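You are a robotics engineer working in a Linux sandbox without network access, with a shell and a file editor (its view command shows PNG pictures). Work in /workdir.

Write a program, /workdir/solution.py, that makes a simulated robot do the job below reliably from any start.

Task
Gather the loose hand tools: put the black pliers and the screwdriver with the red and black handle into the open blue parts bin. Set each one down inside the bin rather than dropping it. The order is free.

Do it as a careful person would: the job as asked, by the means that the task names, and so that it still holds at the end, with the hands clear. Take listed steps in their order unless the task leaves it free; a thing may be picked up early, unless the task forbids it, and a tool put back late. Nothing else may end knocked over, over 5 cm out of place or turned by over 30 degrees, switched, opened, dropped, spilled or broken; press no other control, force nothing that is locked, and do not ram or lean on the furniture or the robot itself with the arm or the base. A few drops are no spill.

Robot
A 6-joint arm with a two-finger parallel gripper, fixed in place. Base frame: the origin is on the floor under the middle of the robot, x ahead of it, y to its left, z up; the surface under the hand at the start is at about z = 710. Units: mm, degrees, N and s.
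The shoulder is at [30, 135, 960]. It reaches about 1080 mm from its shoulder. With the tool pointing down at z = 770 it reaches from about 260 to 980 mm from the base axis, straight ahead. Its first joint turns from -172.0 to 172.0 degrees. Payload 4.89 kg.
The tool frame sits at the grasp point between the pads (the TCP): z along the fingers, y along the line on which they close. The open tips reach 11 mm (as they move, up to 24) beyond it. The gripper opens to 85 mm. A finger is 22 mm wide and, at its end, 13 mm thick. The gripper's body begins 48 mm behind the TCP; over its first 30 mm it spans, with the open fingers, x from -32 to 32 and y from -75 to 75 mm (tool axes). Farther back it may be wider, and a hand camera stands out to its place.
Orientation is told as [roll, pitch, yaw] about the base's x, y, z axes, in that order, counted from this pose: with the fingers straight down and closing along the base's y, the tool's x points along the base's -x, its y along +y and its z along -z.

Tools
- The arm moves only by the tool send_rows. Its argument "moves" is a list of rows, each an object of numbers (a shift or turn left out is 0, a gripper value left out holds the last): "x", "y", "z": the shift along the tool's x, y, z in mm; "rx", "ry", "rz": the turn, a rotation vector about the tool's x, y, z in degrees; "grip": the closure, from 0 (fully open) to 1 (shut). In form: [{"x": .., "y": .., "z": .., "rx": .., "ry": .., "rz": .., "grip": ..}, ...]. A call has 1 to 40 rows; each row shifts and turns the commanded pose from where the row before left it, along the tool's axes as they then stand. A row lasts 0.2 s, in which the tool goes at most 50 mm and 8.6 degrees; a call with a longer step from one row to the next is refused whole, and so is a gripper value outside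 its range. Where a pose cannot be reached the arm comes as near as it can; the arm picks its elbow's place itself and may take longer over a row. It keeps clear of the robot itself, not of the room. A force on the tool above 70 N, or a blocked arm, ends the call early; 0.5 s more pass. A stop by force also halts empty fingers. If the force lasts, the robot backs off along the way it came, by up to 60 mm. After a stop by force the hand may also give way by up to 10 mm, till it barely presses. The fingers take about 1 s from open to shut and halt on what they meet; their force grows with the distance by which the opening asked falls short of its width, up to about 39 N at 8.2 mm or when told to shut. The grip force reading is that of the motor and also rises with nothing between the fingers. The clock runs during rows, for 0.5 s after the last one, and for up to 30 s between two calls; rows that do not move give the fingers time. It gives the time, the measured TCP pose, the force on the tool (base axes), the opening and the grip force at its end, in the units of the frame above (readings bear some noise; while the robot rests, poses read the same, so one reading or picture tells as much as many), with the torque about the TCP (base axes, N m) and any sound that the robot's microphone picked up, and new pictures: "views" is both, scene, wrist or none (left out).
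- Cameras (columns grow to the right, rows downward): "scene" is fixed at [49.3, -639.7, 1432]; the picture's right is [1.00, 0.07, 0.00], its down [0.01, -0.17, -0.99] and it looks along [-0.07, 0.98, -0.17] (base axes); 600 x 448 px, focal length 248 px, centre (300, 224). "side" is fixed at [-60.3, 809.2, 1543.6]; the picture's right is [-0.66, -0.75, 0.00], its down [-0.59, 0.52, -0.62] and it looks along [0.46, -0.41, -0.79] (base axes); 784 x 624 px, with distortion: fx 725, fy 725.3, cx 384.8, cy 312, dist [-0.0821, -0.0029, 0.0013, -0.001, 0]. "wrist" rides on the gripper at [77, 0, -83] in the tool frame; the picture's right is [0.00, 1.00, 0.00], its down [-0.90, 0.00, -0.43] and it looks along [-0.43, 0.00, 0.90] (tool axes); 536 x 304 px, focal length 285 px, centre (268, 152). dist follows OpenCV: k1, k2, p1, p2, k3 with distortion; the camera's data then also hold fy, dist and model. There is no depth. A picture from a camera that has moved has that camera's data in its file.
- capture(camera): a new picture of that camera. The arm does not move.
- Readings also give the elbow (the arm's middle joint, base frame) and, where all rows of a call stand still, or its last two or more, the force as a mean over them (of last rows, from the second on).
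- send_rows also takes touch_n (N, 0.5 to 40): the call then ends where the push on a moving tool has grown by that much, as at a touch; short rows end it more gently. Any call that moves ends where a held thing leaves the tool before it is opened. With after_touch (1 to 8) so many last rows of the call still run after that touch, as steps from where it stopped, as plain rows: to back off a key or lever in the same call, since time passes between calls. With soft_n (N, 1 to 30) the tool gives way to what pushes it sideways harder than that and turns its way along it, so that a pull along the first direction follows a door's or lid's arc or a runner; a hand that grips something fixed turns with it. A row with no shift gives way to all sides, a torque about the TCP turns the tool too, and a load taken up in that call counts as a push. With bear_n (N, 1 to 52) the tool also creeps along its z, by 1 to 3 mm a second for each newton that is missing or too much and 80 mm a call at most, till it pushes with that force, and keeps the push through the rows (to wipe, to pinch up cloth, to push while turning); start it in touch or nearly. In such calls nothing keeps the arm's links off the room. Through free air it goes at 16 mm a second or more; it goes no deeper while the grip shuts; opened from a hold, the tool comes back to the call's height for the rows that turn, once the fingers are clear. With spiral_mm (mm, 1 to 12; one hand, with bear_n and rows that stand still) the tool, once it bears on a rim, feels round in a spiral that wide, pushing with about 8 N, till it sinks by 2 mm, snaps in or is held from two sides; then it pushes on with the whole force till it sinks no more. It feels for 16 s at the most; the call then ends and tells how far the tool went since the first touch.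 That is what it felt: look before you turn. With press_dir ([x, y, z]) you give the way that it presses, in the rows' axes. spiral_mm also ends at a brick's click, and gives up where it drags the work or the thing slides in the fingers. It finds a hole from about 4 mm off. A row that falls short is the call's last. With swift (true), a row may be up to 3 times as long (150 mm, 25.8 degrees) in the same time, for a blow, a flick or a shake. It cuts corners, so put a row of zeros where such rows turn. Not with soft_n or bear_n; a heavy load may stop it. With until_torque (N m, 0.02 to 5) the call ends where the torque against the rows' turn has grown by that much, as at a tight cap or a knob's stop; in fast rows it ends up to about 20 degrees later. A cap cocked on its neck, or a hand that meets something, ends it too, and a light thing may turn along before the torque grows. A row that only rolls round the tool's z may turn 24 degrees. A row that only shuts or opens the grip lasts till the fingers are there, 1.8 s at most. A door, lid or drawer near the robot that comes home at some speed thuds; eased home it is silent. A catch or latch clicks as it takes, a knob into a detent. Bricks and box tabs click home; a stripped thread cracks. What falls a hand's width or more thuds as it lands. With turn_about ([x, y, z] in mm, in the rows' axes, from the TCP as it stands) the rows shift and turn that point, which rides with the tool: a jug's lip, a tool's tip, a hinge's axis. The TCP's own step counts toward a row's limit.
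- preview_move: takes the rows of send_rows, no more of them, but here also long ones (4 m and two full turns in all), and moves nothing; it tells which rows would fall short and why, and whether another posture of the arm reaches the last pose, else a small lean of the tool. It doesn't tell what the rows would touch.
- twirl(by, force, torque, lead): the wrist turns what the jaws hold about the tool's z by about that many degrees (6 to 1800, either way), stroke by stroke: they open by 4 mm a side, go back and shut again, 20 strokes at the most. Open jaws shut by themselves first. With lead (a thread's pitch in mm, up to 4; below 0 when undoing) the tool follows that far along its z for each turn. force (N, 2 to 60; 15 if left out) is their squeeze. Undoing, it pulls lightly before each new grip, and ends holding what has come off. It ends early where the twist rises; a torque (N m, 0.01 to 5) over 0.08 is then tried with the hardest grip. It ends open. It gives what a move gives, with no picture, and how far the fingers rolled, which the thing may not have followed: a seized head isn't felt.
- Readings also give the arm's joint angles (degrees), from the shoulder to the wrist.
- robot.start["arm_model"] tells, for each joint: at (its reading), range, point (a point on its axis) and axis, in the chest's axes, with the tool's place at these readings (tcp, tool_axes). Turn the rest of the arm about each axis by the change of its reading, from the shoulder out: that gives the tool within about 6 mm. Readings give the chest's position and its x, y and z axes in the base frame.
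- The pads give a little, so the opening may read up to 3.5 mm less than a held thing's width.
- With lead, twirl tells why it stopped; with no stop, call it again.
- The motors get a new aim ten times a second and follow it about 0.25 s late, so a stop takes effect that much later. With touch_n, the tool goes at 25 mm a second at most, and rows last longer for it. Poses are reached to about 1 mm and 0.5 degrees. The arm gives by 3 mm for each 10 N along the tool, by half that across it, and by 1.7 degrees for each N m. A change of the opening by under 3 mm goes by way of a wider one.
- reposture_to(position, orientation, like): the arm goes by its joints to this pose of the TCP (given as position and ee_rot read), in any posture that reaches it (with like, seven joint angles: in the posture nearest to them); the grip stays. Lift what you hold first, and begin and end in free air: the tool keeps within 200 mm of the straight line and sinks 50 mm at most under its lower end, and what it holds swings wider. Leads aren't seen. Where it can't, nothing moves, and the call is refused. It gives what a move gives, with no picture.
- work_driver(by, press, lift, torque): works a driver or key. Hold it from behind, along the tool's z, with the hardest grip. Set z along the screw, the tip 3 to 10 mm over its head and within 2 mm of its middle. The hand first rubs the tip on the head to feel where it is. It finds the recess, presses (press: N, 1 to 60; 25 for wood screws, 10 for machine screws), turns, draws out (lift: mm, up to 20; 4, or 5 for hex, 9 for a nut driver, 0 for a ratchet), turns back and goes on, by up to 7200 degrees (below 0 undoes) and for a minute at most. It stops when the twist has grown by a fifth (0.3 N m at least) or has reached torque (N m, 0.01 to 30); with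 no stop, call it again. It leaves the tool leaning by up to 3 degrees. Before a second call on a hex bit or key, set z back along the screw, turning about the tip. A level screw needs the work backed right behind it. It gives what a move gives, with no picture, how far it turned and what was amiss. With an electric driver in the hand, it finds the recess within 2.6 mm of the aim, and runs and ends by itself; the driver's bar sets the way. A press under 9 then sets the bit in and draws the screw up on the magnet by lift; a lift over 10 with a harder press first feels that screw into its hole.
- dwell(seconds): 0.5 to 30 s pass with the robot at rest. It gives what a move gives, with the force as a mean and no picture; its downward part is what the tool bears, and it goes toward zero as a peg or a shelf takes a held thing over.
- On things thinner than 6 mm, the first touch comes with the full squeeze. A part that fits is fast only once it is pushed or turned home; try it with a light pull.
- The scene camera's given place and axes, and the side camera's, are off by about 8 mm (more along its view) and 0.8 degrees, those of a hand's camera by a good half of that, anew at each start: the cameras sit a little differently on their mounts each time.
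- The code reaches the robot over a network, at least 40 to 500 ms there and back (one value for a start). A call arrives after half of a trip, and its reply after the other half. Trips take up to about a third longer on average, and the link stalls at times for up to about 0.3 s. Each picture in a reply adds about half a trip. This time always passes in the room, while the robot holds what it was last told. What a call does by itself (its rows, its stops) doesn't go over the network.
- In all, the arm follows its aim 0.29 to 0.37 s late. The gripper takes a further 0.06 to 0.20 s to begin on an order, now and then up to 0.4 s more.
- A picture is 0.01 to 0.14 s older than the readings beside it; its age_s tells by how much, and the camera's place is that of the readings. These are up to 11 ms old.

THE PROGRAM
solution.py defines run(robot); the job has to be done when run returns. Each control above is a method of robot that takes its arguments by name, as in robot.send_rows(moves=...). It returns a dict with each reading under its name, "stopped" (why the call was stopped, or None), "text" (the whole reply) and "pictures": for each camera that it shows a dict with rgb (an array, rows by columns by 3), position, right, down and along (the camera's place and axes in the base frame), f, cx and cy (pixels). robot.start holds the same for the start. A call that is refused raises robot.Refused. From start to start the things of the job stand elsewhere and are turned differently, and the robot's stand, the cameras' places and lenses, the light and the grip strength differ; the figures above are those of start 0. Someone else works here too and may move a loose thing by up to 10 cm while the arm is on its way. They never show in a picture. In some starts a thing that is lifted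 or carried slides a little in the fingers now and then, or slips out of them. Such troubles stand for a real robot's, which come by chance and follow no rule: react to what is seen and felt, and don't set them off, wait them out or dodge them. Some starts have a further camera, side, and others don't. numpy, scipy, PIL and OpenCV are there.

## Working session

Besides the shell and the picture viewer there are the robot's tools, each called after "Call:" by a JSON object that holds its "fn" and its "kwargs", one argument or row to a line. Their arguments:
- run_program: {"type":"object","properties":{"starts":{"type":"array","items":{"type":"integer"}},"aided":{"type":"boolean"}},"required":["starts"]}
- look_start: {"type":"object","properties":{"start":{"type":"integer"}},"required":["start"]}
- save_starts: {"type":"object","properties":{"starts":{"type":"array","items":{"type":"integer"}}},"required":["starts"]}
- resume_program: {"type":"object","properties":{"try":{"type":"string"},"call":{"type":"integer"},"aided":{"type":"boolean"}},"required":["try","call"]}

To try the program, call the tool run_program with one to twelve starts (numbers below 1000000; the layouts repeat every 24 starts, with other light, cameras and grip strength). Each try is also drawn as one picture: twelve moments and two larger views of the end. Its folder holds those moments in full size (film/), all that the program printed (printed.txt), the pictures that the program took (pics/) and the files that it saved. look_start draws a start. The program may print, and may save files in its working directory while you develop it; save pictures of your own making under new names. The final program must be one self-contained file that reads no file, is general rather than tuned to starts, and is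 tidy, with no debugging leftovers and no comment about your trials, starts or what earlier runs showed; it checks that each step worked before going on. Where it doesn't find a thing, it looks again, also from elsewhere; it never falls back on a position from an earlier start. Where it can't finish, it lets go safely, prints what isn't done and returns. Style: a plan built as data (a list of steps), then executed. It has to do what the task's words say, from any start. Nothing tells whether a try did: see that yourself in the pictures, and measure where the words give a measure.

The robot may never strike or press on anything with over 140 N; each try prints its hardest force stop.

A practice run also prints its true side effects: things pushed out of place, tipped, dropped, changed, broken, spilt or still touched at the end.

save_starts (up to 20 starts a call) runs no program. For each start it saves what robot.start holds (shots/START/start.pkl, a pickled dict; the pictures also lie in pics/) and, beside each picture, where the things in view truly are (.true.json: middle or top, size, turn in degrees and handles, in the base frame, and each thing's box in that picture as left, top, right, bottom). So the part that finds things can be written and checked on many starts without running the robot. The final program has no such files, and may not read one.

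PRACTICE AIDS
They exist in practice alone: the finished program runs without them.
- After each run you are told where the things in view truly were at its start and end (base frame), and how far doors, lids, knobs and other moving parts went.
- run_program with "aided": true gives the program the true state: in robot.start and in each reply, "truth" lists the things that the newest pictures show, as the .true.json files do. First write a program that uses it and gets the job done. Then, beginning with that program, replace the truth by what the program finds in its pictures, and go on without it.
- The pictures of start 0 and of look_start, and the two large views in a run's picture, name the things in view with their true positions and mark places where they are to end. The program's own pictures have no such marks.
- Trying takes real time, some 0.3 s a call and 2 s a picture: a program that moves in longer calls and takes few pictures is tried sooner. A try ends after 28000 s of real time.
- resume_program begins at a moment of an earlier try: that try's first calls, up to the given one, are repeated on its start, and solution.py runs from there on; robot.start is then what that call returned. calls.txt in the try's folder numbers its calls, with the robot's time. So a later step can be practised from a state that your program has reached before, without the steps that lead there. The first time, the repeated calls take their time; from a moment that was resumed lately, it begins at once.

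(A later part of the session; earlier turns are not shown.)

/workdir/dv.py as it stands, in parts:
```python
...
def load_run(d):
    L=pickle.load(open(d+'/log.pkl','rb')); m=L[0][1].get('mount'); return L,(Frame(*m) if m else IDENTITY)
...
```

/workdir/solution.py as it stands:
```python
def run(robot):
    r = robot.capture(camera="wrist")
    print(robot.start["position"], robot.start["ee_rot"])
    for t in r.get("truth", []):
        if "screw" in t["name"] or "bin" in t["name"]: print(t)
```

View /workdir/v/m.png

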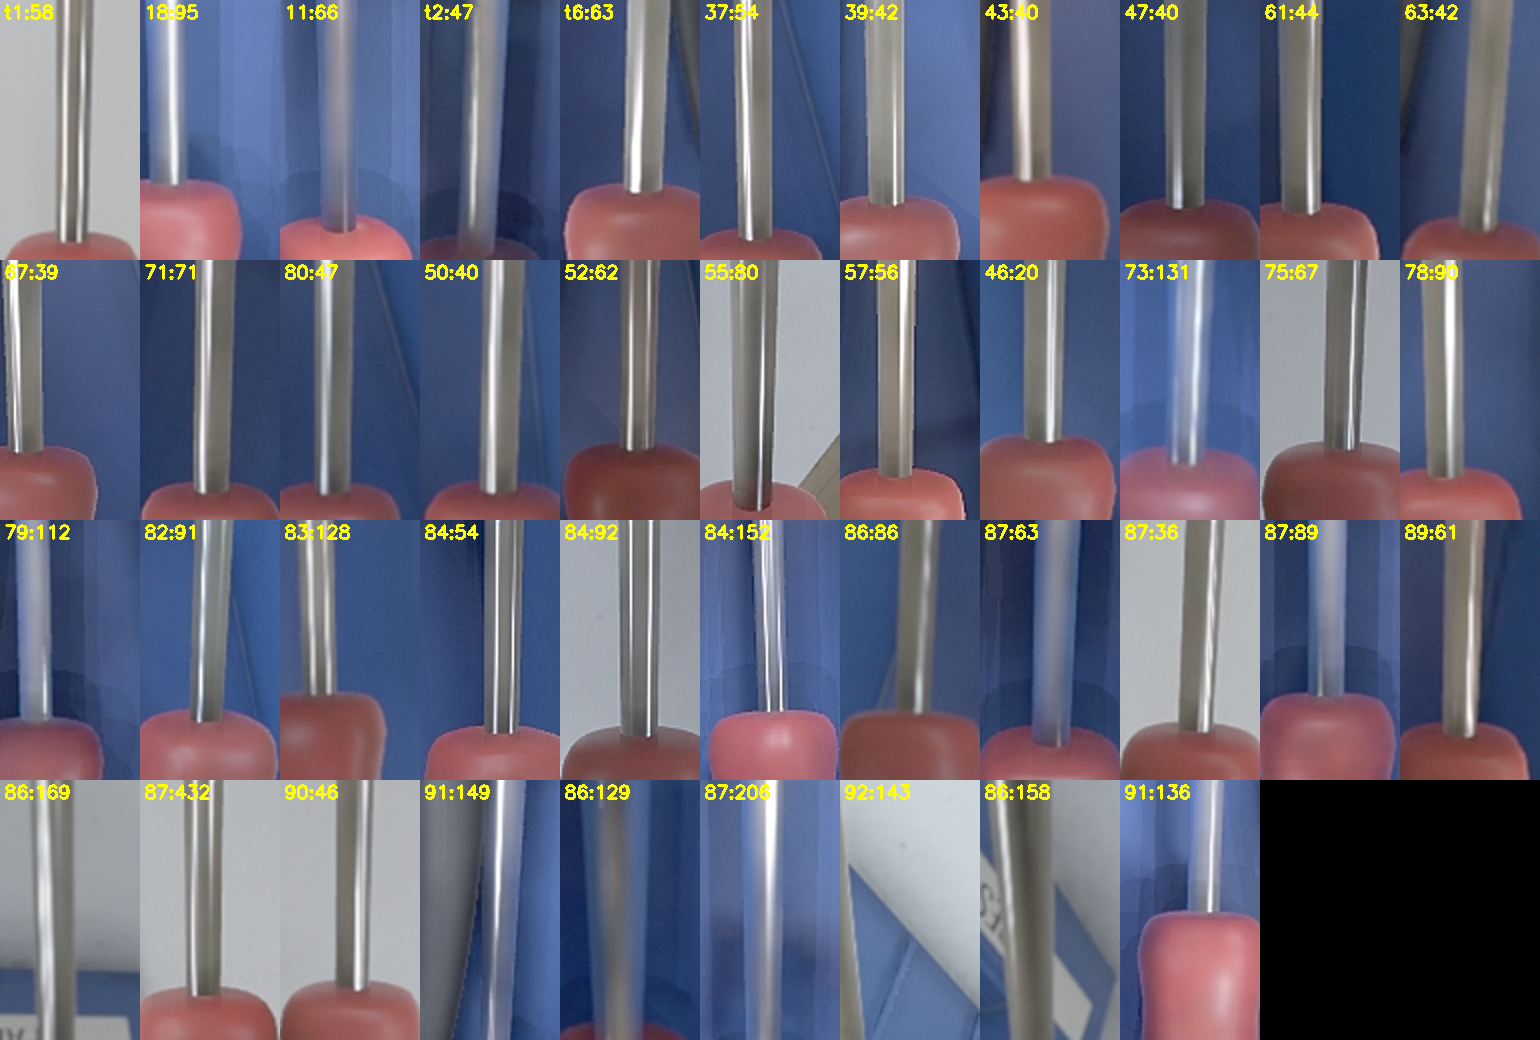

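```bash
cd /workdir && cat > t21.py <<'EOF'
from dv import *
import re
rows=[]
for d in sorted(glob.glob('runs/'+(sys.argv[1] if len(sys.argv)>1 else '0[012]')+'*')):
    if not os.path.exists(d+'/log.pkl') or d<'runs/009': continue
    L,m=load_run(d); table=L[0][1]['table']; plan=None
    for k,(tag,r) in enumerate(L):
        for n,x in r.get('dbg',[]):
            if n=='best_placement' and x: plan=[eval(a) for a in re.findall(r'\[[^]]*\]',x)]
        if re.fullmatch(r'set_down/(lower/)?feel_down',tag) and r['stopped']:
            rows.append(('sd' if 25<r['finger_gap']<40 else 'pl',round(r['position'][2]-table-plan[2][2],1),d[5:],k,plan[1][1],r['contact_force'],r['ft_torque'],L[k+1][0]))
for t in ('sd','pl'):
    R=sorted([r for r in rows if r[0]==t],key=lambda r:-r[1]); print(t,len(R),np.percentile([r[1] for r in R],[0,10,50,75,90]))
    for r in R[:14]: print(*r[1:])
EOF
python t21.py
```

```text
sd 69 [-22.9  -2.7  -1.    3.2  11.4]
38.4 020_start87 522 0.0 [0.1, -0.3, 0.3] [0.01, 0.0, -0.03] set_down/find_bin/search/look_at/travel/rise
38.2 020_start87 530 0.0 [0.0, 0.6, -0.9] [0.06, 0.0, 0.0] set_down/find_bin/search/look_at/travel/rise
22.6 024_start110 53 7.0 [-0.3, 0.0, -1.5] [-0.01, -0.03, 0.03] set_down/find_bin/search/look_at/travel/rise
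18.2 024_start110 65 0.0 [0.2, 0.5, -1.1] [-0.02, 0.01, 0.01] set_down/find_bin/search/look_at/travel/rise
13.4 009_start5 69 7.0 [-0.1, 0.0, 0.0] [0.03, 0.03, -0.02] set_down/rests_in_bin/view
12.2 024_start110 99 7.0 [-0.5, 0.6, 1.3] [0.03, -0.06, 0.01] set_down/rests_in_bin/view
11.8 022_start92 165 0.0 [0.0, -0.4, 0.1] [0.03, -0.01, 0.0] set_down/rests_in_bin/view
11.3 012_start70 43 7.0 [0.5, 0.9, 1.0] [0.0, -0.04, 0.02] set_down/rests_in_bin/view
9.2 013_start50 69 7.0 [0.6, 1.5, 1.3] [0.04, 0.01, -0.03] set_down/rests_in_bin/view
9.2 022_start86 128 7.0 [0.8, -0.3, 0.4] [-0.04, 0.04, -0.03] set_down/rests_in_bin/view
7.7 024_start106 44 7.0 [0.6, 0.4, -0.3] [-0.02, -0.03, -0.02] set_down/rests_in_bin/view
6.0 013_start53 126 7.0 [0.4, -0.3, -0.8] [-0.01, 0.0, 0.0] set_down/rests_in_bin/view
4.6 022_start87 205 0.0 [0.2, 0.4, 0.8] [-0.02, 0.02, -0.01] set_down/rests_in_bin/view
4.5 012_start63 45 0.0 [0.0, -0.4, -0.2] [-0.01, 0.0, -0.01] set_down/rests_in_bin/view
pl 75 [-7.  -1.1  0.4  2.3  8.5]
136.7 013_start53 58 0.0 [0.0, 0.5, -1.7] [-0.08, 0.0, -0.04] set_down/find_bin/search/look_at/travel/rise
135.4 013_start53 67 0.0 [1.2, 0.3, -2.5] [-0.06, 0.03, 0.0] set_down/find_bin/search/look_at/travel/rise
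134.3 013_start53 85 0.0 [0.2, -0.6, -2.8] [-0.09, 0.02, -0.03] set_down/find_bin/search/look_at/travel/rise
131.8 013_start53 76 0.0 [0.2, 0.9, -1.3] [-0.05, 0.03, 0.06] set_down/find_bin/search/look_at/travel/rise
39.4 020_start87 538 0.0 [0.1, 0.1, -0.5] [-0.05, 0.0, -0.06] set_down/find_bin/search/look_at/travel/rise
14.1 016_start73 43 -0.0 [0.1, -0.4, 0.2] [0.03, -0.03, -0.03] recover/recover/rise
10.5 016_start74 38 0.0 [-0.6, -1.2, -1.9] [-0.03, 0.07, 0.01] set_down/rests_in_bin/view
9.1 013_start53 107 0.0 [0.3, -0.3, -1.8] [0.02, -0.03, 0.02] set_down/rests_in_bin/view
7.7 020_start91 148 0.0 [-0.4, -0.9, -0.2] [0.0, -0.04, -0.01] set_down/rests_in_bin/view
4.6 009_start1 26 0.0 [-0.3, -0.7, -2.5] [0.03, -0.01, -0.02] set_down/rests_in_bin/view
4.3 011_start38 25 0.0 [-0.2, 0.4, -0.9] [0.04, 0.08, 0.0] set_down/rests_in_bin/view
4.0 012_start62 25 0.0 [-0.1, 0.0, -2.1] [0.03, 0.02, 0.0] set_down/rests_in_bin/view
3.9 023_start86 79 0.0 [-1.0, -0.3, -1.7] [0.0, 0.05, 0.01] set_down/rests_in_bin/view
3.8 016_start75 50 0.0 [-0.1, -0.1, -1.2] [-0.03, 0.03, 0.02] set_down/rests_in_bin/view
```

```bash
cd /workdir && ls && cat make.sh && wc -l src/*.py && cat src/a_geometry.py
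```

```text
binfit0.py
cal.py
cal2.py
dv.py
ed.py
ev.py
exp1.py
fault.py
fault2.py
held.pkl
make.sh
meas.py
mont.py
motion_dev.py
mounts.pkl
mounts0.pkl
old_experiment.py
pics
resumed.py
runs
shots
show.py
solution.py
src
src_bak_1050
src_bak_1450
start0
t1.py
t10.py
t11.py
t12.py
t13.py
t14.py
t15.py
t16.py
t17.py
t18.py
t19.py
t2.py
t20.py
t21.py
t3.py
t4.py
t5.pkl
t5.py
t6.py
t7.py
t8.py
t9.py
tab.py
tr.py
v
x0.pkl
#!/bin/bash
cd /workdir
if [ "$1" = clean ]; then cat src/[a-y]_*.py > solution.py; else cat src/[a-y]_*.py src/z_dev.py > solution.py; fi
python -c "import ast;ast.parse(open('solution.py').read())" && wc -l solution.py
  397 src/a_geometry.py
  296 src/b_vision.py
  215 src/c_planning.py
  459 src/d_job.py
   46 src/z_dev.py
 1413 total
"""Gather the pliers and the screwdriver into the blue parts bin.

The wrist camera finds the bin, is calibrated on the bin's rim, and then finds
each tool. The tool is taken off the table, measured in the hand, lowered into
the bin until it touches, let go and looked at once more. Units are mm,
degrees and N.
"""
import collections
import functools
import heapq
import itertools
import math
from dataclasses import dataclass, replace

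import cv2
import numpy as np
from scipy import fft
from scipy.ndimage import binary_fill_holes, gaussian_filter1d, map_coordinates
from scipy.optimize import least_squares
from scipy.spatial.transform import Rotation


class Setback(Exception):
    """A step did not work; its stage may be tried again."""

    weight = 2  # how much of a stage's patience it uses up


class Slip(Setback):
    """The held tool has left the fingers."""

    weight = 1


class Missing(Setback):
    """A search of the whole table has not shown a thing."""

    weight = 6


# ---------------------------------------------------------------- geometry

UP = np.array([0.0, 0.0, 1.0])
FINGERS_DOWN = np.diag([-1.0, 1.0, -1.0])


def heading(angle):
    return np.array([math.cos(math.radians(angle)), math.sin(math.radians(angle)), 0.0])


def direction_of(vector):
    return math.degrees(math.atan2(vector[1], vector[0]))


def wrap(angle):
    return (angle + 180) % 360 - 180


def unit(vectors):
    return vectors / np.linalg.norm(vectors, axis=-1, keepdims=True)


def turn(vector):
    return Rotation.from_rotvec(vector, degrees=True).as_matrix()


def attitude(yaw, pitch=0.0, roll=0.0):
    return Rotation.from_euler("xyz", [roll, pitch, yaw], degrees=True).as_matrix()


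@dataclass(frozen=True, eq=False)
class Frame:
    """A pose: an origin, and three axes as the columns of a matrix."""

    origin: np.ndarray
    axes: np.ndarray

    def out(self, points):
        return self.origin + points @ self.axes.T

    def into(self, points):
        return (points - self.origin) @ self.axes

    def __mul__(self, other):
        return Frame(self.out(other.origin), self.axes @ other.axes)

    def inverse(self):
        return Frame(self.into(np.zeros(3)), self.axes.T)

    def shifted(self, shift):
        return Frame(self.origin + shift, self.axes)

    def at_height(self, z):
        return self.shifted((z - self.origin[2]) * UP)

    def nudged(self, change):
        """Shifted by change[:3] and turned by change[3:6], in its own axes."""
        return self * Frame(np.asarray(change[:3], float), turn(change[3:6]))

    def step_to(self, other):
        """The change for which nudged gives the other frame."""
        step = self.inverse() * other
        return np.concatenate([step.origin, Rotation.from_matrix(step.axes).as_rotvec(degrees=True)])

    def is_near(self, other, distance, angle):
        step = self.step_to(other)
        return np.linalg.norm(step[:3]) <= distance and np.linalg.norm(step[3:]) <= angle

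    @property
    def yaw(self):
        return direction_of(self.axes[:, 0])


IDENTITY = Frame(np.zeros(3), np.eye(3))


def turn_about(point, axes):
    """The motion that turns things to these axes and leaves the point where it is."""
    return Frame(point - axes @ point, axes)


# ------------------------------------------------------------ arm and hand

SHOULDER = np.array([60.0, 0.0, 960.0])  # where the first two joint axes meet
UPPER_ARM, FOREARM = 425, 392
WRIST_OFFSET = 134  # of the wrist, sideways from the plane of the arm
WRIST_LINK = 100
HAND_LENGTH = 242
ARM_STRETCH = (230, 807)
NEAREST, FARTHEST = 270, 1000  # how far from the first joint's axis the fingers can work
WRIST_ROLL_LIMIT = 169
MAST, MAST_BERTH = (20, -200), 155  # the elbow stays so far ahead or left of the mast on the robot's right
FULL_GAP = 85
FINGER_THICKNESS = 13
CAMERA_IN_HAND = np.array([77.0, 0.0, -83.0])


def azimuth_of(position):
    return direction_of(position - SHOULDER)


def range_of(position):
    return math.dist(position[:2], SHOULDER[:2])


Posture = collections.namedtuple("Posture", "bearing stretch roll elbow_room")


def posture(hand):
    """The arm's bearing, its stretch, the last joint's angle and the elbow's room for a hand pose."""
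    side_axis, fingers = hand.axes[:, 0], hand.axes[:, 2]
    wrist = hand.origin - HAND_LENGTH * fingers - SHOULDER
    radius = max(math.hypot(wrist[0], wrist[1]), WRIST_OFFSET)
    bearing = direction_of(wrist) - math.degrees(math.asin(WRIST_OFFSET / radius))
    forward, left = heading(bearing), heading(bearing + 90)
    link = unit(np.cross(left, fingers))
    span = wrist - WRIST_OFFSET * left + WRIST_LINK * link
    stretch = np.linalg.norm(span)
    bend = math.acos(min((UPPER_ARM ** 2 + stretch ** 2 - FOREARM ** 2) / (2 * UPPER_ARM * stretch), 1))
    elbow = SHOULDER + UPPER_ARM * math.cos(math.atan2(span[2], span @ forward) + bend) * forward
    roll = math.degrees(math.atan2(-link @ hand.axes[:, 1], link @ side_axis))
    return Posture(bearing, stretch, roll, np.linalg.norm(np.maximum(elbow[:2] - MAST, 0)) - MAST_BERTH)


def can_reach(hand):
    arm = posture(hand)
    return (ARM_STRETCH[0] <= arm.stretch <= ARM_STRETCH[1] and abs(arm.roll) <= WRIST_ROLL_LIMIT
            and arm.elbow_room > 0 and range_of(hand.origin) > NEAREST)


def tip_reach(gap):
    """How far beyond the TCP the fingers end; they swing on parallel links."""
    return math.sqrt(57.5 ** 2 - (gap / 2 - 5.5) ** 2) - 33


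def fingertips(gap):
    half = gap / 2 + FINGER_THICKNESS
    return np.array([(x, y, tip_reach(gap)) for x in (-11, 11) for y in (-half, half)])


@functools.cache
def hand_hull(gap):
    """Points round the fingers, the gripper's body and the camera, in tool axes."""
    sections = [  # z, least x, most x, half width
        (tip_reach(gap), -11, 11, gap / 2 + FINGER_THICKNESS),
        (tip_reach(gap) - 33, -14, 14, gap / 2 + 32),
        (tip_reach(gap) - 52, -14, 14, gap / 2 + 37),
        (-55, -32, 32, 38),
        (-70, -10, 10, 62 + gap / 16),
        (-74, -43, 98, 23),
        (-95, -54, 107, 28),
        (-130, -54, 107, 45),
    ]
    points = []
    for z, back, front, half in sections:
        points += [(x, y, z) for x in np.linspace(back, front, 7) for y in (-half, half)]
        points += [(x, y, z) for x in (back, front) for y in np.linspace(-half, half, 7)[1:-1]]
    return np.array(points)


# --------------------------------------------------------------------- bin
# The bin's frame lies on the table under its middle; x points to its low front.

RIM = np.array([117.1, 74.9, 123.6])  # half length, half width, height
FLOOR = np.array([110.5, 68.0, 4.0])  # inner half length, half width, height
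WALL_SLOPE = 4 / 125
FRONT_HEIGHT = 66.5
LEDGE_EDGE, LEDGE_HEIGHT = 104, 112  # a ledge juts out from the back wall


def bin_walls():
    """The floor and the four walls, as quadrilaterals."""
    def corner(along, across, height):
        inset = (RIM[2] - height) * 0.04
        return along * (RIM[0] - inset), across * (RIM[1] - inset), height

    ring = [(1, 1), (-1, 1), (-1, -1), (1, -1)]
    tops = [RIM[2], RIM[2], RIM[2], FRONT_HEIGHT]
    walls = [[corner(*a, 0), corner(*b, 0), corner(*b, top), corner(*a, top)]
             for a, b, top in zip(ring, ring[1:] + ring[:1], tops)]
    return np.array(walls + [[corner(*a, 0) for a in ring]])


def bin_rim():
    """Points on the walls' upper outer edges, each with its edge's tangent and outward normal."""
    length, width, height = RIM
    edges = [((10 - length, width, height), (length - 10, width, height)),
             ((length - 10, -width, height), (10 - length, -width, height)),
             ((-length, 10 - width, height), (-length, width - 10, height)),
             ((length, width - 14, FRONT_HEIGHT), (length, 14 - width, FRONT_HEIGHT))]
    points = np.concatenate([np.linspace(a, b, 25) for a, b in edges])
    tangents = np.repeat([unit(np.subtract(b, a)) for a, b in edges], 25, axis=0)
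    return points, tangents, np.cross(UP, tangents)


BIN_WALLS = bin_walls()
RIM_POINTS, RIM_TANGENTS, RIM_NORMALS = bin_rim()


def over_bin(points, margin=0):
    """Which points, given in the bin's frame, are within its footprint."""
    return (np.abs(points[..., :2]) < RIM[:2] + margin).all(axis=-1)


def room_inside(points):
    """The least and the most (x, y) shift at which points can come straight down into the bin."""
    along, across, height = points[points[:, 2] < RIM[2] + 8].T
    side = np.where(along < RIM[0] + 15, FLOOR[1] + WALL_SLOPE * height, np.inf)
    end = FLOOR[0] + WALL_SLOPE * height
    back = np.where(height < LEDGE_HEIGHT + 3, LEDGE_EDGE, end)
    front = np.where(height < FRONT_HEIGHT + 8, end, np.inf)
    return (np.array([np.max(-back - along), np.max(-side - across)]),
            np.array([np.min(front - along), np.min(side - across)]))


def clearance_from_bin(points):
    """How far points that come straight down stay from the bin's walls, all inside or all outside."""
    least, most = room_inside(points)
    low = points[points[:, 2] < RIM[2] + 12]
    outside = (np.abs(low[:, :2]) - RIM[:2]).max(axis=1).min()
    return max(outside, min(-least.max(), most.min()))


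def shift_off_walls(points):
    """The level shift after which points can go straight up without catching on the bin."""
    if over_bin(points.mean(axis=0)):
        least, most = room_inside(points)
        margin = np.minimum((most - least) / 2, 4)
        return np.append(np.clip(0, least + margin, most - margin), 0)
    beyond = np.abs(points[:, :2]) - RIM[:2]
    nearest = beyond.max(axis=1).argmin()
    axis = beyond[nearest].argmax()
    return max(12 - beyond[nearest, axis], 0) * np.sign(points[nearest, axis]) * np.eye(3)[axis]


# ------------------------------------------------------------------- tools
# A tool's frame lies in the middle of its axis; x points to its working end.

@dataclass(frozen=True)
class Grip:
    """A way to hold a tool."""

    point: tuple  # x, y in the tool's frame
    skew: float  # of the hand against the tool; at 0 the camera is over the handle's end
    width: float
    opening: float  # of the fingers as they come down
    cost: float


@dataclass(frozen=True)
class Limb:
    """A rod of round section, given by (x, y, radius) from end to end."""

    sections: list
    rounding: float  # the radius of the edge at its ends
    side: int = 0  # limbs of the sides 1 and -1 swing apart about the tool's pivot


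class Tool:
    """A tool's shape, kept as points from which its outline is drawn for any view."""

    def __init__(self, name, axis_height, tip_clearance, stoutest, limbs, grips, red=(), shiny=(), pivot=0.0,
                 spreads=(0,)):
        self.name, self.axis_height, self.tip_clearance = name, axis_height, tip_clearance
        self.stoutest, self.pivot = np.array([stoutest, 0, 0]), np.array([pivot, 0, 0])
        self.grips, self.spreads = grips, spreads
        rows = []
        for limb in limbs:
            sections = np.array(limb.sections, float)
            first, last = sections[[0, -1], 0]
            along = np.linspace(first + limb.rounding, last - limb.rounding, int((last - first) / 3))
            across, radius = (np.interp(along, sections[:, 0], sections[:, k]) for k in (1, 2))
            course, taper = np.arctan(np.gradient(across, along)), np.arctan(-np.gradient(radius, along))
            ball = np.minimum(radius, np.minimum(along - first, last - along))
            for k, section in enumerate(zip(along, across, radius, ball, course)):
                angles = [taper[k], np.pi - taper[k]]
                if k in (0, len(along) - 1):
                    angles += list(np.radians([20, 40, 60, 80, 100, 120, 140, 160]) * (1 if k else -1))
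                rows += [(*section, limb.rounding, limb.side, angle, angle == taper[k]) for angle in angles]
        along, across, self.radii, ball, self.course, self.rounding, self.side, self.angle, once = np.array(rows).T
        self.centres = np.column_stack([along, across, np.zeros_like(along)])
        self.once = once > 0  # a section has several outline points; this marks one of them
        self.ball_radii = ball[self.once]
        self.is_red = np.array([any(a <= x <= b for a, b in red) for x in along[self.once]])
        self.is_shiny = np.array([any(a <= x <= b for a, b in shiny) for x in along])

    def spread_by(self, spread):
        """The section's centre and the limb's tangent for each outline point."""
        swing = -self.side * math.radians(spread) / 2
        x, y, z = (self.centres - self.pivot).T
        cos, sin = np.cos(swing), np.sin(swing)
        centres = self.pivot + np.column_stack([cos * x - sin * y, sin * x + cos * y, z])
        return centres, np.column_stack([np.cos(self.course + swing), np.sin(self.course + swing), z])


@dataclass(frozen=True, eq=False)
class ToolPose:
    """Where a tool is, in some frame, and how far it is spread."""

    tool: Tool
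    frame: Frame
    spread: float = 0.0

    def through(self, frame):
        return replace(self, frame=frame * self.frame)

    @property
    def leans(self):
        return abs(self.frame.axes[2, 0]) > math.sin(math.radians(6))

    def balls(self):
        """The centres and radii of balls that fill the tool."""
        return self.frame.out(self.tool.spread_by(self.spread)[0][self.tool.once]), self.tool.ball_radii

    def outline(self, eye):
        """Points on the outline as seen from eye, and their outward normals."""
        tool = self.tool
        centres, tangents = tool.spread_by(self.spread)
        rays, tangents = self.frame.out(centres) - eye, tangents @ self.frame.axes.T
        sideways = unit(np.cross(tangents, rays))
        outward = np.cos(tool.angle)[:, None] * sideways + np.sin(tool.angle)[:, None] * np.cross(unit(rays), sideways)
        radial = unit(outward - (outward * tangents).sum(axis=1, keepdims=True) * tangents)
        reach = tool.rounding[:, None] * outward + (tool.radii - tool.rounding)[:, None] * radial
        perspective = 1 + 0.5 * tool.radii ** 2 / (rays ** 2).sum(axis=1)
        return eye + rays + perspective[:, None] * reach, outward

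    def hull(self):
        centres, radii = self.balls()
        extents = np.column_stack([radii, radii, np.minimum(radii, self.tool.axis_height)])
        return np.concatenate([centres + extents * way for way in (*np.eye(3), *-np.eye(3))])


PLIERS_HANDLE = [(-86, 15.9, 4.9), (-70, 17.6, 6.1), (-55, 19.1, 6.7), (-40, 19.4, 6.7), (-25, 18.6, 6.6),
                 (-10, 17.0, 6.3), (5, 14.4, 6.4), (25, 9.2, 7.4)]
PLIERS = Tool(
    "pliers", axis_height=7, tip_clearance=1.3, stoutest=35, pivot=44.3, spreads=(0, 9, 18, 27),
    limbs=[Limb(PLIERS_HANDLE, 1.5, 1), Limb([(x, -y, radius) for x, y, radius in PLIERS_HANDLE], 1.5, -1),
           Limb([(31, 0, 10.0), (44, 0, 12.9), (56, 0, 12.3), (68, 0, 9.7), (86, 0, 4.3)], 3)],
    grips=[Grip((-14, 17.4), -6, 13, 20, 0), Grip((-14, -17.4), 6, 13, 20, 0),
           Grip((-14, 17.4), 174, 13, 20, 1), Grip((-14, -17.4), -174, 13, 20, 1),
           Grip((-4, 0), 0, 47, 58, 3), Grip((-4, 0), 180, 47, 58, 4)])
SCREWDRIVER = Tool(
    "screwdriver", axis_height=15.5, tip_clearance=3.5, stoutest=-58, red=[(-102, -86), (-20, 1)], shiny=[(1, 87)],
    limbs=[Limb([(-101.2, 0, 15.6), (-86, 0, 16.5), (-70, 0, 16.4), (-50, 0, 16.1), (-35, 0, 14.4), (-23, 0, 11.8),
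                 (-14, 0, 12.3), (0.8, 0, 12.0)], 7),
           Limb([(2, 0, 3.0), (102, 0, 3.0)], 2.5)],
    grips=[Grip((-48, 0), 180, 32, 48, 0), Grip((-48, 0), 0, 32, 48, 4),
           Grip((-32, 0), 180, 29, 46, 5), Grip((-64, 0), 180, 33, 48, 6),
           Grip((-32, 0), 0, 29, 46, 8), Grip((-64, 0), 0, 33, 48, 9)])


def lies_in_bin(pose):
    """Whether a tool, given in the bin's frame, lies low down between the walls."""
    centres, _ = pose.balls()
    return bool(over_bin(centres).all() and centres[:, 2].max() < FRONT_HEIGHT)
```

```bash
cd /workdir && cat src/d_job.py
```

```text
# ------------------------------------------------------------------ motion

class Arm:
    """Moves the hand to poses in the base frame and keeps the newest readings."""

    STILL = [{"x": 0.0}] * 2  # rows in which the arm catches up with its aim

    def __init__(self, robot):
        self.robot = robot
        self.read(robot.start)
        self.aim = self.hand

    def read(self, reading):
        roll, pitch, yaw = reading["ee_rot"]
        self.hand = Frame(np.array(reading["position"], float), attitude(yaw, pitch, roll) @ FINGERS_DOWN)
        self.gap, self.torque = reading["finger_gap"], np.array(reading["ft_torque"], float)
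        self.picture = (reading.get("pictures") or {}).get("wrist")

    def send(self, rows, aim, **options):
        """Runs rows that lead to aim. Tells whether a touch that was asked for ended them."""
        try:
            reading = self.robot.send_rows(moves=rows, **options)
        except self.robot.Refused as refusal:
            raise Setback(f"a move was refused ({refusal})") from refusal
        self.read(reading)
        stop = reading["stopped"]
        touched = bool(stop) and "as much as was asked" in stop
        error = self.hand.origin - aim.origin
        if (stop and not touched) or not self.hand.is_near(aim.shifted(touched * error[2] * UP), 5, 2):
            self.aim = self.hand
        else:
            self.aim = aim.shifted(error * (0.4, 0.4, 1 if touched else 0.4))
        if stop and "held thing left" in stop:
            raise Slip("it slipped out of the fingers")
        if stop and not touched:
            raise Setback(f"the move was stopped ({stop})")
        return touched

    def move(self, *goals, stride=40, gap=None, touch=None, look=False):
        """Goes through the goals. With touch (N) it ends where it meets something, and tells so."""
        poses = [self.aim]
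        for goal in goals:
            poses += way_between(poses[-1], goal, stride)
        rows = [dict(zip(("x", "y", "z", "rx", "ry", "rz"), before.step_to(after).tolist()))
                for before, after in zip(poses, poses[1:])] + self.STILL
        if gap is not None:
            rows[0] = {**rows[0], "grip": 1 - gap / FULL_GAP}
        for first in range(0, len(rows), 40):
            options = {"touch_n": touch} if touch else {}
            if look and first + 40 >= len(rows):
                options["views"] = "wrist"
            if self.send(rows[first:first + 40], poses[min(first + 40, len(poses) - 1)], **options):
                return True
        if not look and not self.hand.is_near(poses[-1], 15, 5):
            raise Setback("the hand did not get where it was sent")
        return False

    def feel_down(self, goal, beyond, force=3):
        """Goes down to the goal, slowly at the end and so far beyond it. Tells whether it touched."""
        return (self.move(goal.shifted(8 * UP), stride=5, touch=force)
                or self.move(goal.shifted(-beyond * UP), stride=1.5, touch=force))

    def set_gap(self, gap):
        self.send([{"grip": 1 - min(gap / FULL_GAP, 1)}], self.aim)


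# --------------------------------------------------------------------- job

TOOLS = (PLIERS, SCREWDRIVER)
NOMINAL_TABLE = 710
ANY_TWIST = (0, 70, -70, 130, -150)
SEARCH_PLACES = [SHOULDER + radius * heading(azimuth) for radius in (420, 660, 900) for azimuth in (-45, 0, 45, 90)]
CALIBRATION_VIEWS = [  # distance, twists, tilt
    (280, (-150,), 17), (420, (-130,), -12), (270, (-70,), -14), (330, (0,), 12), (400, (70,), 0), (270, (140,), 17)]
LOCATING_VIEWS = [(300, (0, -70, -150), 0), (300, (70, 130), 0)]
SLANTING_VIEWS = [(300, (0, -70), 14), (300, (70, 0), -14), (300, (-70, -130), -14)]
BLAME = 3  # added to the cost of a grip point each time it fails


class Job:
    """The steps of the job, and what is known about the things so far."""

    def __init__(self, robot):
        self.arm = Arm(robot)
        self.mount = IDENTITY  # the wrist camera's true pose in its reported one
        self.calibrated = False
        self.table = NOMINAL_TABLE
        self.bin = None
        self.hints = {}  # where each tool was last known to be
        self.in_bin = {}  # the tools seen lying in the bin, in its frame
        self.fallen = set()  # the tools that have slipped out and not been set down since
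        self.penalties = collections.defaultdict(float)  # for grip points that have failed
        self.obstacle = None  # the direction in which a finger has landed on something beside the tool
        self.strokes_left = 4
        self.sighting = None  # the tool to be taken next, and the view that showed it
        self.grasp = None
        self.held = None  # the tool in the hand, in tool axes
        self.taken_from = None

    def is_stowed(self, tool):
        return tool in self.in_bin and tool not in self.fallen

    # -- moving and looking

    def rise(self, height):
        """Goes straight up, clear of the bin, and on to this height over the table."""
        hand = self.arm.aim
        levels = sorted({self.table + min(height, CARRY_HEIGHT), self.table + height})
        goals = [within_reach(hand.at_height(level)) for level in levels if level > hand.origin[2] + 3]
        if goals:
            self.arm.move(*goals, stride=25)

    def travel(self, goal, **options):
        """Goes to a pose by way of the safe height."""
        self.rise(SAFE_HEIGHT)
        above = within_reach(goal.at_height(max(goal.origin[2], self.table + SAFE_HEIGHT)))
        self.arm.move(above, goal, **options)

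    def carry(self, goal, **options):
        """Goes to a pose so high that the held tool stays above the bin's rim on the way."""
        start = self.arm.aim
        lowest = min(self.held.through(hand).hull()[:, 2].min() for hand in (start, *way_between(start, goal, 30)))
        sag = self.table + RIM[2] + 15 - lowest
        detour = [within_reach(hand.shifted((sag + 5) * UP)) for hand in (start, goal) if sag > 0]
        self.arm.move(*detour, goal, stride=30, **options)

    def view(self):
        """What the wrist camera shows now."""
        if self.arm.picture is None:
            self.arm.move(look=True)
        return View(self.arm.picture, self.mount, self.arm.hand, self.arm.gap)

    def look_at(self, place, level, distance, twists=ANY_TWIST, tilt=0):
        """A view of a place so high over the table, or None if it is out of reach."""
        target = np.append(place[:2], self.table + level)
        goal = vantage(target, distance, twists, self.table + SAFE_HEIGHT, tilt)
        if goal is None:
            return None
        self.travel(goal, gap=None if self.held else FULL_GAP, look=True)
        view = self.view()
        if self.held:
            view.hide_tool(self.held.through(view.hand))
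        return view

    def search(self, hint):
        """Views of the table: round the hint first, if there is one, then farther and farther off."""
        middle = self.arm.hand.origin if hint is None else hint
        wide = sorted(SEARCH_PLACES, key=lambda place: np.linalg.norm((place - middle)[:2]))
        looks = [] if hint is None else [(hint, 400, ANY_TWIST), (hint, 520, ANY_TWIST[::-1])]
        for place, distance, twists in looks + [(place, 560, twists) for twists in ((0,), (80,)) for place in wide]:
            view = self.look_at(place, 0, distance, twists)
            if view is not None:
                yield view

    # -- the bin

    def find_bin(self):
        """Finds and measures the bin. The first time, its rim also calibrates the camera."""
        for view in self.search(None if self.bin is None else self.bin.origin):
            rough = spot_bin([view], self.table)
            if rough is None:
                continue
            views = [self.look_at(rough.origin, RIM[2], *way)
                     for way in (LOCATING_VIEWS if self.calibrated else CALIBRATION_VIEWS)]
            views = [view for view in views if view is not None]
            rough = spot_bin(views, self.table) if len(views) > 1 else None
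            if rough is None:
                continue
            frame, mount, support = fit_bin(views, rough, self.mount, calibrate=not self.calibrated)
            if support > 0.75:
                self.bin, self.mount, self.table, self.calibrated = frame, mount, frame.origin[2], True
                return
            raise Setback("the views of the bin do not agree")
        raise Missing("the bin is not to be seen")

    def follow_bin(self, view):
        """Measures the bin anew if the view shows enough of its rim. Tells whether it is still about where it was."""
        frame, _, support = fit_bin([view], self.bin, self.mount)
        overlap = bin_overlap([view], slack=150)
        if support > (0.8 if frame.is_near(self.bin, 4, 2) else 0.55) and overlap(frame) > 0.8:
            self.bin = frame
        return overlap(self.bin) > 0.85

    # -- the tools

    def identify(self, view, tool, least_merit):
        """The tool's pose in a view, or None. One that has fallen may lean on the bin."""
        if view.shows(view.project(self.bin.origin[None])).all() and not self.follow_bin(view):
            self.find_bin()
        best, found = least_merit, None
        for rough, score in spot_tool(view, tool, self.bin):
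            if score > least_merit - 0.1 and range_of(rough.frame.origin) < FARTHEST:
                pose, support = fit_tool([view], rough, FROM_AFAR)
                if tool in self.fallen and support < 0.86 and over_bin(self.bin.into(rough.frame.origin), 60):
                    leaning, leaning_support = fit_leaning([view], rough)
                    if leaning_support > max(support + 0.1, 0.65):
                        pose, support = leaning, leaning_support
                if (score + support) / 2 > best:
                    best, found = (score + support) / 2, pose
        return found

    def find_tool(self, tool):
        """Finds a tool, on the table or in the bin, and measures it from straight above."""
        self.in_bin.pop(tool, None)
        for view in self.search(self.hints.get(tool)):
            pose = self.identify(view, tool, 0.44)
            if pose is None:
                continue
            place = self.bin.origin if over_bin(self.bin.into(pose.frame.origin)) else pose.frame.origin
            if np.linalg.norm(view.camera.into(place) - (0, -60, 400)) > 50:
                view = self.look_at(place, 0, 400)
            pose = view and self.identify(view, tool, 0.56)
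            if pose is None:
                continue
            if pose.leans:
                views = [self.look_at(pose.frame.origin, FRONT_HEIGHT, *way) for way in SLANTING_VIEWS]
                pose, _ = fit_tool([view, *filter(None, views)], pose, LEANING, reaches=(10, 6, 4, 2.5, 2))
            self.sighting, self.hints[tool] = (pose, view), place
            if lies_in_bin(pose.through(self.bin.inverse())):
                self.in_bin[tool] = pose.through(self.bin.inverse())
            return
        raise Missing("it is not to be seen")

    def look_again(self, pose, tolerance):
        """Measures a lying tool from close above, and checks that it has stayed put."""
        again, support = fit_tool([self.view()], pose, FROM_CLOSE_BY)
        if support < 0.5 or np.linalg.norm(pose.frame.step_to(again.frame)[[0, 1, 5]]) > tolerance:
            raise Setback("it is no longer where it was seen")
        return again

    def blame(self, reason):
        """Gives up this attempt, and makes its grip point a worse choice for the next."""
        self.penalties[self.grasp.grip.point] += BLAME
        raise Setback(reason)

    def choose_grasp(self, tool):
        """Chooses how to take the tool. Where there is no way, or only one that has failed, it is rolled first."""
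        while True:
            pose, view = self.sighting
            self.grasp = best_grasp(pose, view, self.bin, self.penalties)
            stuck = self.grasp is None or self.penalties[self.grasp.grip.point] >= BLAME
            stroke = stuck and self.strokes_left > 0 and best_stroke(pose, self.bin, self.obstacle)
            if not stroke:
                break
            self.roll(*stroke)
            self.find_tool(tool)
        if self.grasp is None:
            raise Setback("the hand has no way to take it")

    def roll(self, start, shift):
        """Sets the shut fingertips lightly on a tool and draws them sideways."""
        self.strokes_left, self.obstacle = self.strokes_left - 1, None
        self.penalties.clear()
        self.travel(start.at_height(self.table + CARRY_HEIGHT), gap=1)
        if self.arm.feel_down(start, 8) and self.arm.hand.origin[2] < start.origin[2] + 15:
            self.arm.move(self.arm.aim.shifted(-4 * UP))
            self.arm.move(self.arm.aim.shifted(shift), stride=3)

    def reach_for(self, tool):
        """Sets the open fingers round the tool, at a height that they find by feeling for the ground."""
        (pose, _), grasp = self.sighting, self.grasp
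        hover = (2 * tool.axis_height + 15) * UP
        tips_over_ground = grasp.hand.out(fingertips(grasp.grip.opening))[:, 2].min() + tool.axis_height

        goal = pose.frame * grasp.hand
        self.travel(goal.at_height(self.table + CARRY_HEIGHT), gap=grasp.grip.opening)
        if self.arm.move(goal.shifted(hover), stride=5, touch=3, look=True):
            self.blame("something is in the hand's way")
        pose = self.look_again(pose, 12)

        goal = pose.frame * grasp.hand
        self.arm.move(goal.shifted(hover), stride=5)
        if self.arm.feel_down(goal.shifted(-tips_over_ground * UP), 10):
            height = self.arm.hand.origin[2] + max(tips_over_ground, 1)
            if height > goal.origin[2] + tool.axis_height / 2 + 3:
                self.arm.move(self.arm.aim.shifted(-2.5 * UP))  # a light push tells which finger has landed
                self.obstacle = np.cross(UP, self.arm.torque)
                self.blame("the fingers did not come down beside it")
            goal = goal.at_height(height)
        self.arm.move(goal, stride=3, look=True)
        self.look_again(pose, 6)

    def pick_up(self, tool):
        """Closes the fingers on the tool and lifts it clear of the bin."""
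        grip = self.grasp.grip
        self.arm.set_gap(0)
        if abs(self.arm.gap - grip.width) > 7:
            self.arm.set_gap(grip.opening)
            self.blame("the fingers did not close on it")
        self.held, self.obstacle, hand = self.grasp.held, None, self.arm.aim
        self.in_bin.pop(tool, None)
        outline = hand.out(np.concatenate([self.held.hull(), hand_hull(grip.width)]))
        self.taken_from = hand.shifted(self.bin.axes @ shift_off_walls(self.bin.into(outline)))
        self.arm.move(self.taken_from.shifted(12 * UP), self.taken_from.at_height(self.table + CARRY_HEIGHT),
                      stride=15, look=True)
        self.measure_held(self.view())

    def is_holding(self):
        return self.held is not None and self.arm.gap > 0.3 * self.grasp.grip.width

    def measure_held(self, view):
        """Finds how the tool now lies in the fingers; it may have slid, or swung about the pinch."""
        if not self.is_holding():
            raise Slip("it slipped out of the fingers")
        pinch, fits = np.append(self.grasp.grip.point, 0), []
        for pitch in (0, 12, -12, 25, -25, 40, -40):
            swung = self.grasp.held.frame * turn_about(pinch, attitude(0, pitch))
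            pose, support = fit_tool([view], replace(self.held, frame=view.hand * swung), IN_THE_HAND, pinch)
            fits.append((support - 0.003 * abs(pitch), pose))
            if support > 0.75:
                break
        merit, pose = max(fits, key=lambda fit: fit[0])
        if merit < 0.35:
            self.blame("it does not lie in the fingers as it should")
        self.held = pose.through(view.hand.inverse())

    def choose_placement(self):
        waiting = [tool for tool in TOOLS[TOOLS.index(self.held.tool) + 1:] if tool not in self.in_bin]
        later = [placements(ToolPose(tool, hand_on(tool, grip).inverse()), grip.width, self.bin)
                 for tool in waiting for grip in tool.grips[:2]]
        choice = best_placement(placements(self.held, self.arm.gap, self.bin), self.bin.inverse() * self.arm.hand,
                                self.in_bin.values(), later)
        if choice is None:
            self.blame("it does not fit into the bin as it is held")
        return choice

    def line_up(self):
        """Carries the tool over the bin, looks at both, and gives the hand's pose at the floor."""
        checked = False
        for _ in range(6):
            goal = self.bin * self.choose_placement().hand
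            entry = goal.at_height(self.table + CARRY_HEIGHT)
            if checked and self.arm.hand.is_near(entry, 30, 30):
                self.arm.move(entry, stride=10)
                return goal
            self.carry(entry, look=True)
            view = self.view()
            self.measure_held(view)
            view.hide_tool(self.held.through(view.hand))
            checked = self.follow_bin(view)
            if not checked:
                self.find_bin()
        raise Setback("the hand could not be lined up with the bin")

    def rests_in_bin(self):
        """Whether the held tool is down between the bin's walls, with blue floor round it."""
        view = self.view()
        self.measure_held(view)
        pose = self.held.through(view.hand)
        view.hide_tool(pose)
        grid = np.array([(x, y, 0) for x in range(-80, 81, 5) for y in range(-40, 41, 5)])
        beside = view.project(pose.frame.out(grid))
        blue = view.sample(view.blueness, beside[view.shows(beside)]) > BLUE
        return lies_in_bin(pose.through(self.bin.inverse())) and blue.sum() > 0.4 * len(blue)

    def set_down(self, tool):
        """Lowers the held tool into the bin until it rests there, and lets go."""
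        for _ in range(4):
            goal = self.line_up()
            touched = self.arm.feel_down(goal, 25)
            if touched and self.arm.hand.origin[2] < goal.origin[2] + 17 and self.rests_in_bin():
                self.hints[tool] = self.bin.origin
                self.fallen.discard(tool)
                self.let_go()
                return
            self.find_bin()
        raise Setback("it did not come to rest on the bin's floor")

    def let_go(self):
        self.arm.set_gap(self.arm.gap + RELEASE)
        self.held = None
        self.rise(SAFE_HEIGHT)

    def put_back(self, on_anything):
        """Lays the held tool down where it was taken or, if something is in the way there, farther from the bin.

        With on_anything it stays on whatever it comes to rest on.
        """
        away = heading(direction_of(self.taken_from.origin - self.bin.origin))
        for distance in (0, 30, 60):
            place = self.taken_from.shifted(distance * away)
            self.travel(place.at_height(self.table + CARRY_HEIGHT))
            touched = self.arm.feel_down(place, 25, force=8)
            if touched and (on_anything or self.arm.hand.origin[2] < place.origin[2] + 20):
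                self.hints[self.held.tool] = place.origin
                self.let_go()
                return

    def recover(self):
        """Frees the hand after a setback and takes it up, clear of the things."""
        for last_chance in (False, False, True):
            if self.held and not self.is_holding():
                self.fallen.add(self.held.tool)
                self.penalties[self.grasp.grip.point] += 0.5
                self.hints[self.held.tool], self.held = self.arm.hand.origin, None
            try:
                self.rise(CARRY_HEIGHT)
                if self.held is None:
                    return
                self.put_back(on_anything=last_chance)
            except Setback as setback:
                print(f"While freeing the hand: {setback}.")


# -------------------------------------------------------------------- plan

PATIENCE = 16  # the weight of the setbacks after which a stage is given up


@dataclass(frozen=True)
class Stage:
    """Steps that are run in order, and begun again after a setback, until the goal holds."""

    goal: str
    holds: object
    steps: list


def build_plan(job):
    def stow(tool, goal):
        steps = [job.find_tool, job.choose_grasp, job.reach_for, job.pick_up, job.set_down, job.find_tool]
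        return Stage(goal, lambda: job.is_stowed(tool), [functools.partial(step, tool) for step in steps])

    return [
        Stage("find the bin", lambda: job.bin is not None, [job.find_bin]),
        stow(PLIERS, "put the pair of pliers into the bin"),
        stow(SCREWDRIVER, "put the screwdriver into the bin"),
        stow(PLIERS, "see that the pair of pliers is still in the bin"),
    ]


def carry_out(stage, job):
    patience = PATIENCE
    while patience > 0:
        try:
            for step in stage.steps:
                step()
                if stage.holds():
                    return True
            raise Setback("it is not where it was put")
        except Setback as setback:
            print(f"Trying to {stage.goal}: {setback}.")
            patience -= setback.weight
            job.recover()
    return False


def run(robot):
    job = Job(robot)
    for stage in build_plan(job):
        if (not carry_out(stage, job) and job.bin is None) or job.held:
            break
    for tool in TOOLS:
        if job.is_stowed(tool):
            print(f"Done: {tool.name} set down in the bin.")
        elif tool in job.in_bin:
            print(f"Not done: {tool.name} fell into the bin and could not be taken up again to be set down.")
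        else:
            print(f"Not done: {tool.name} not in the bin.")
```

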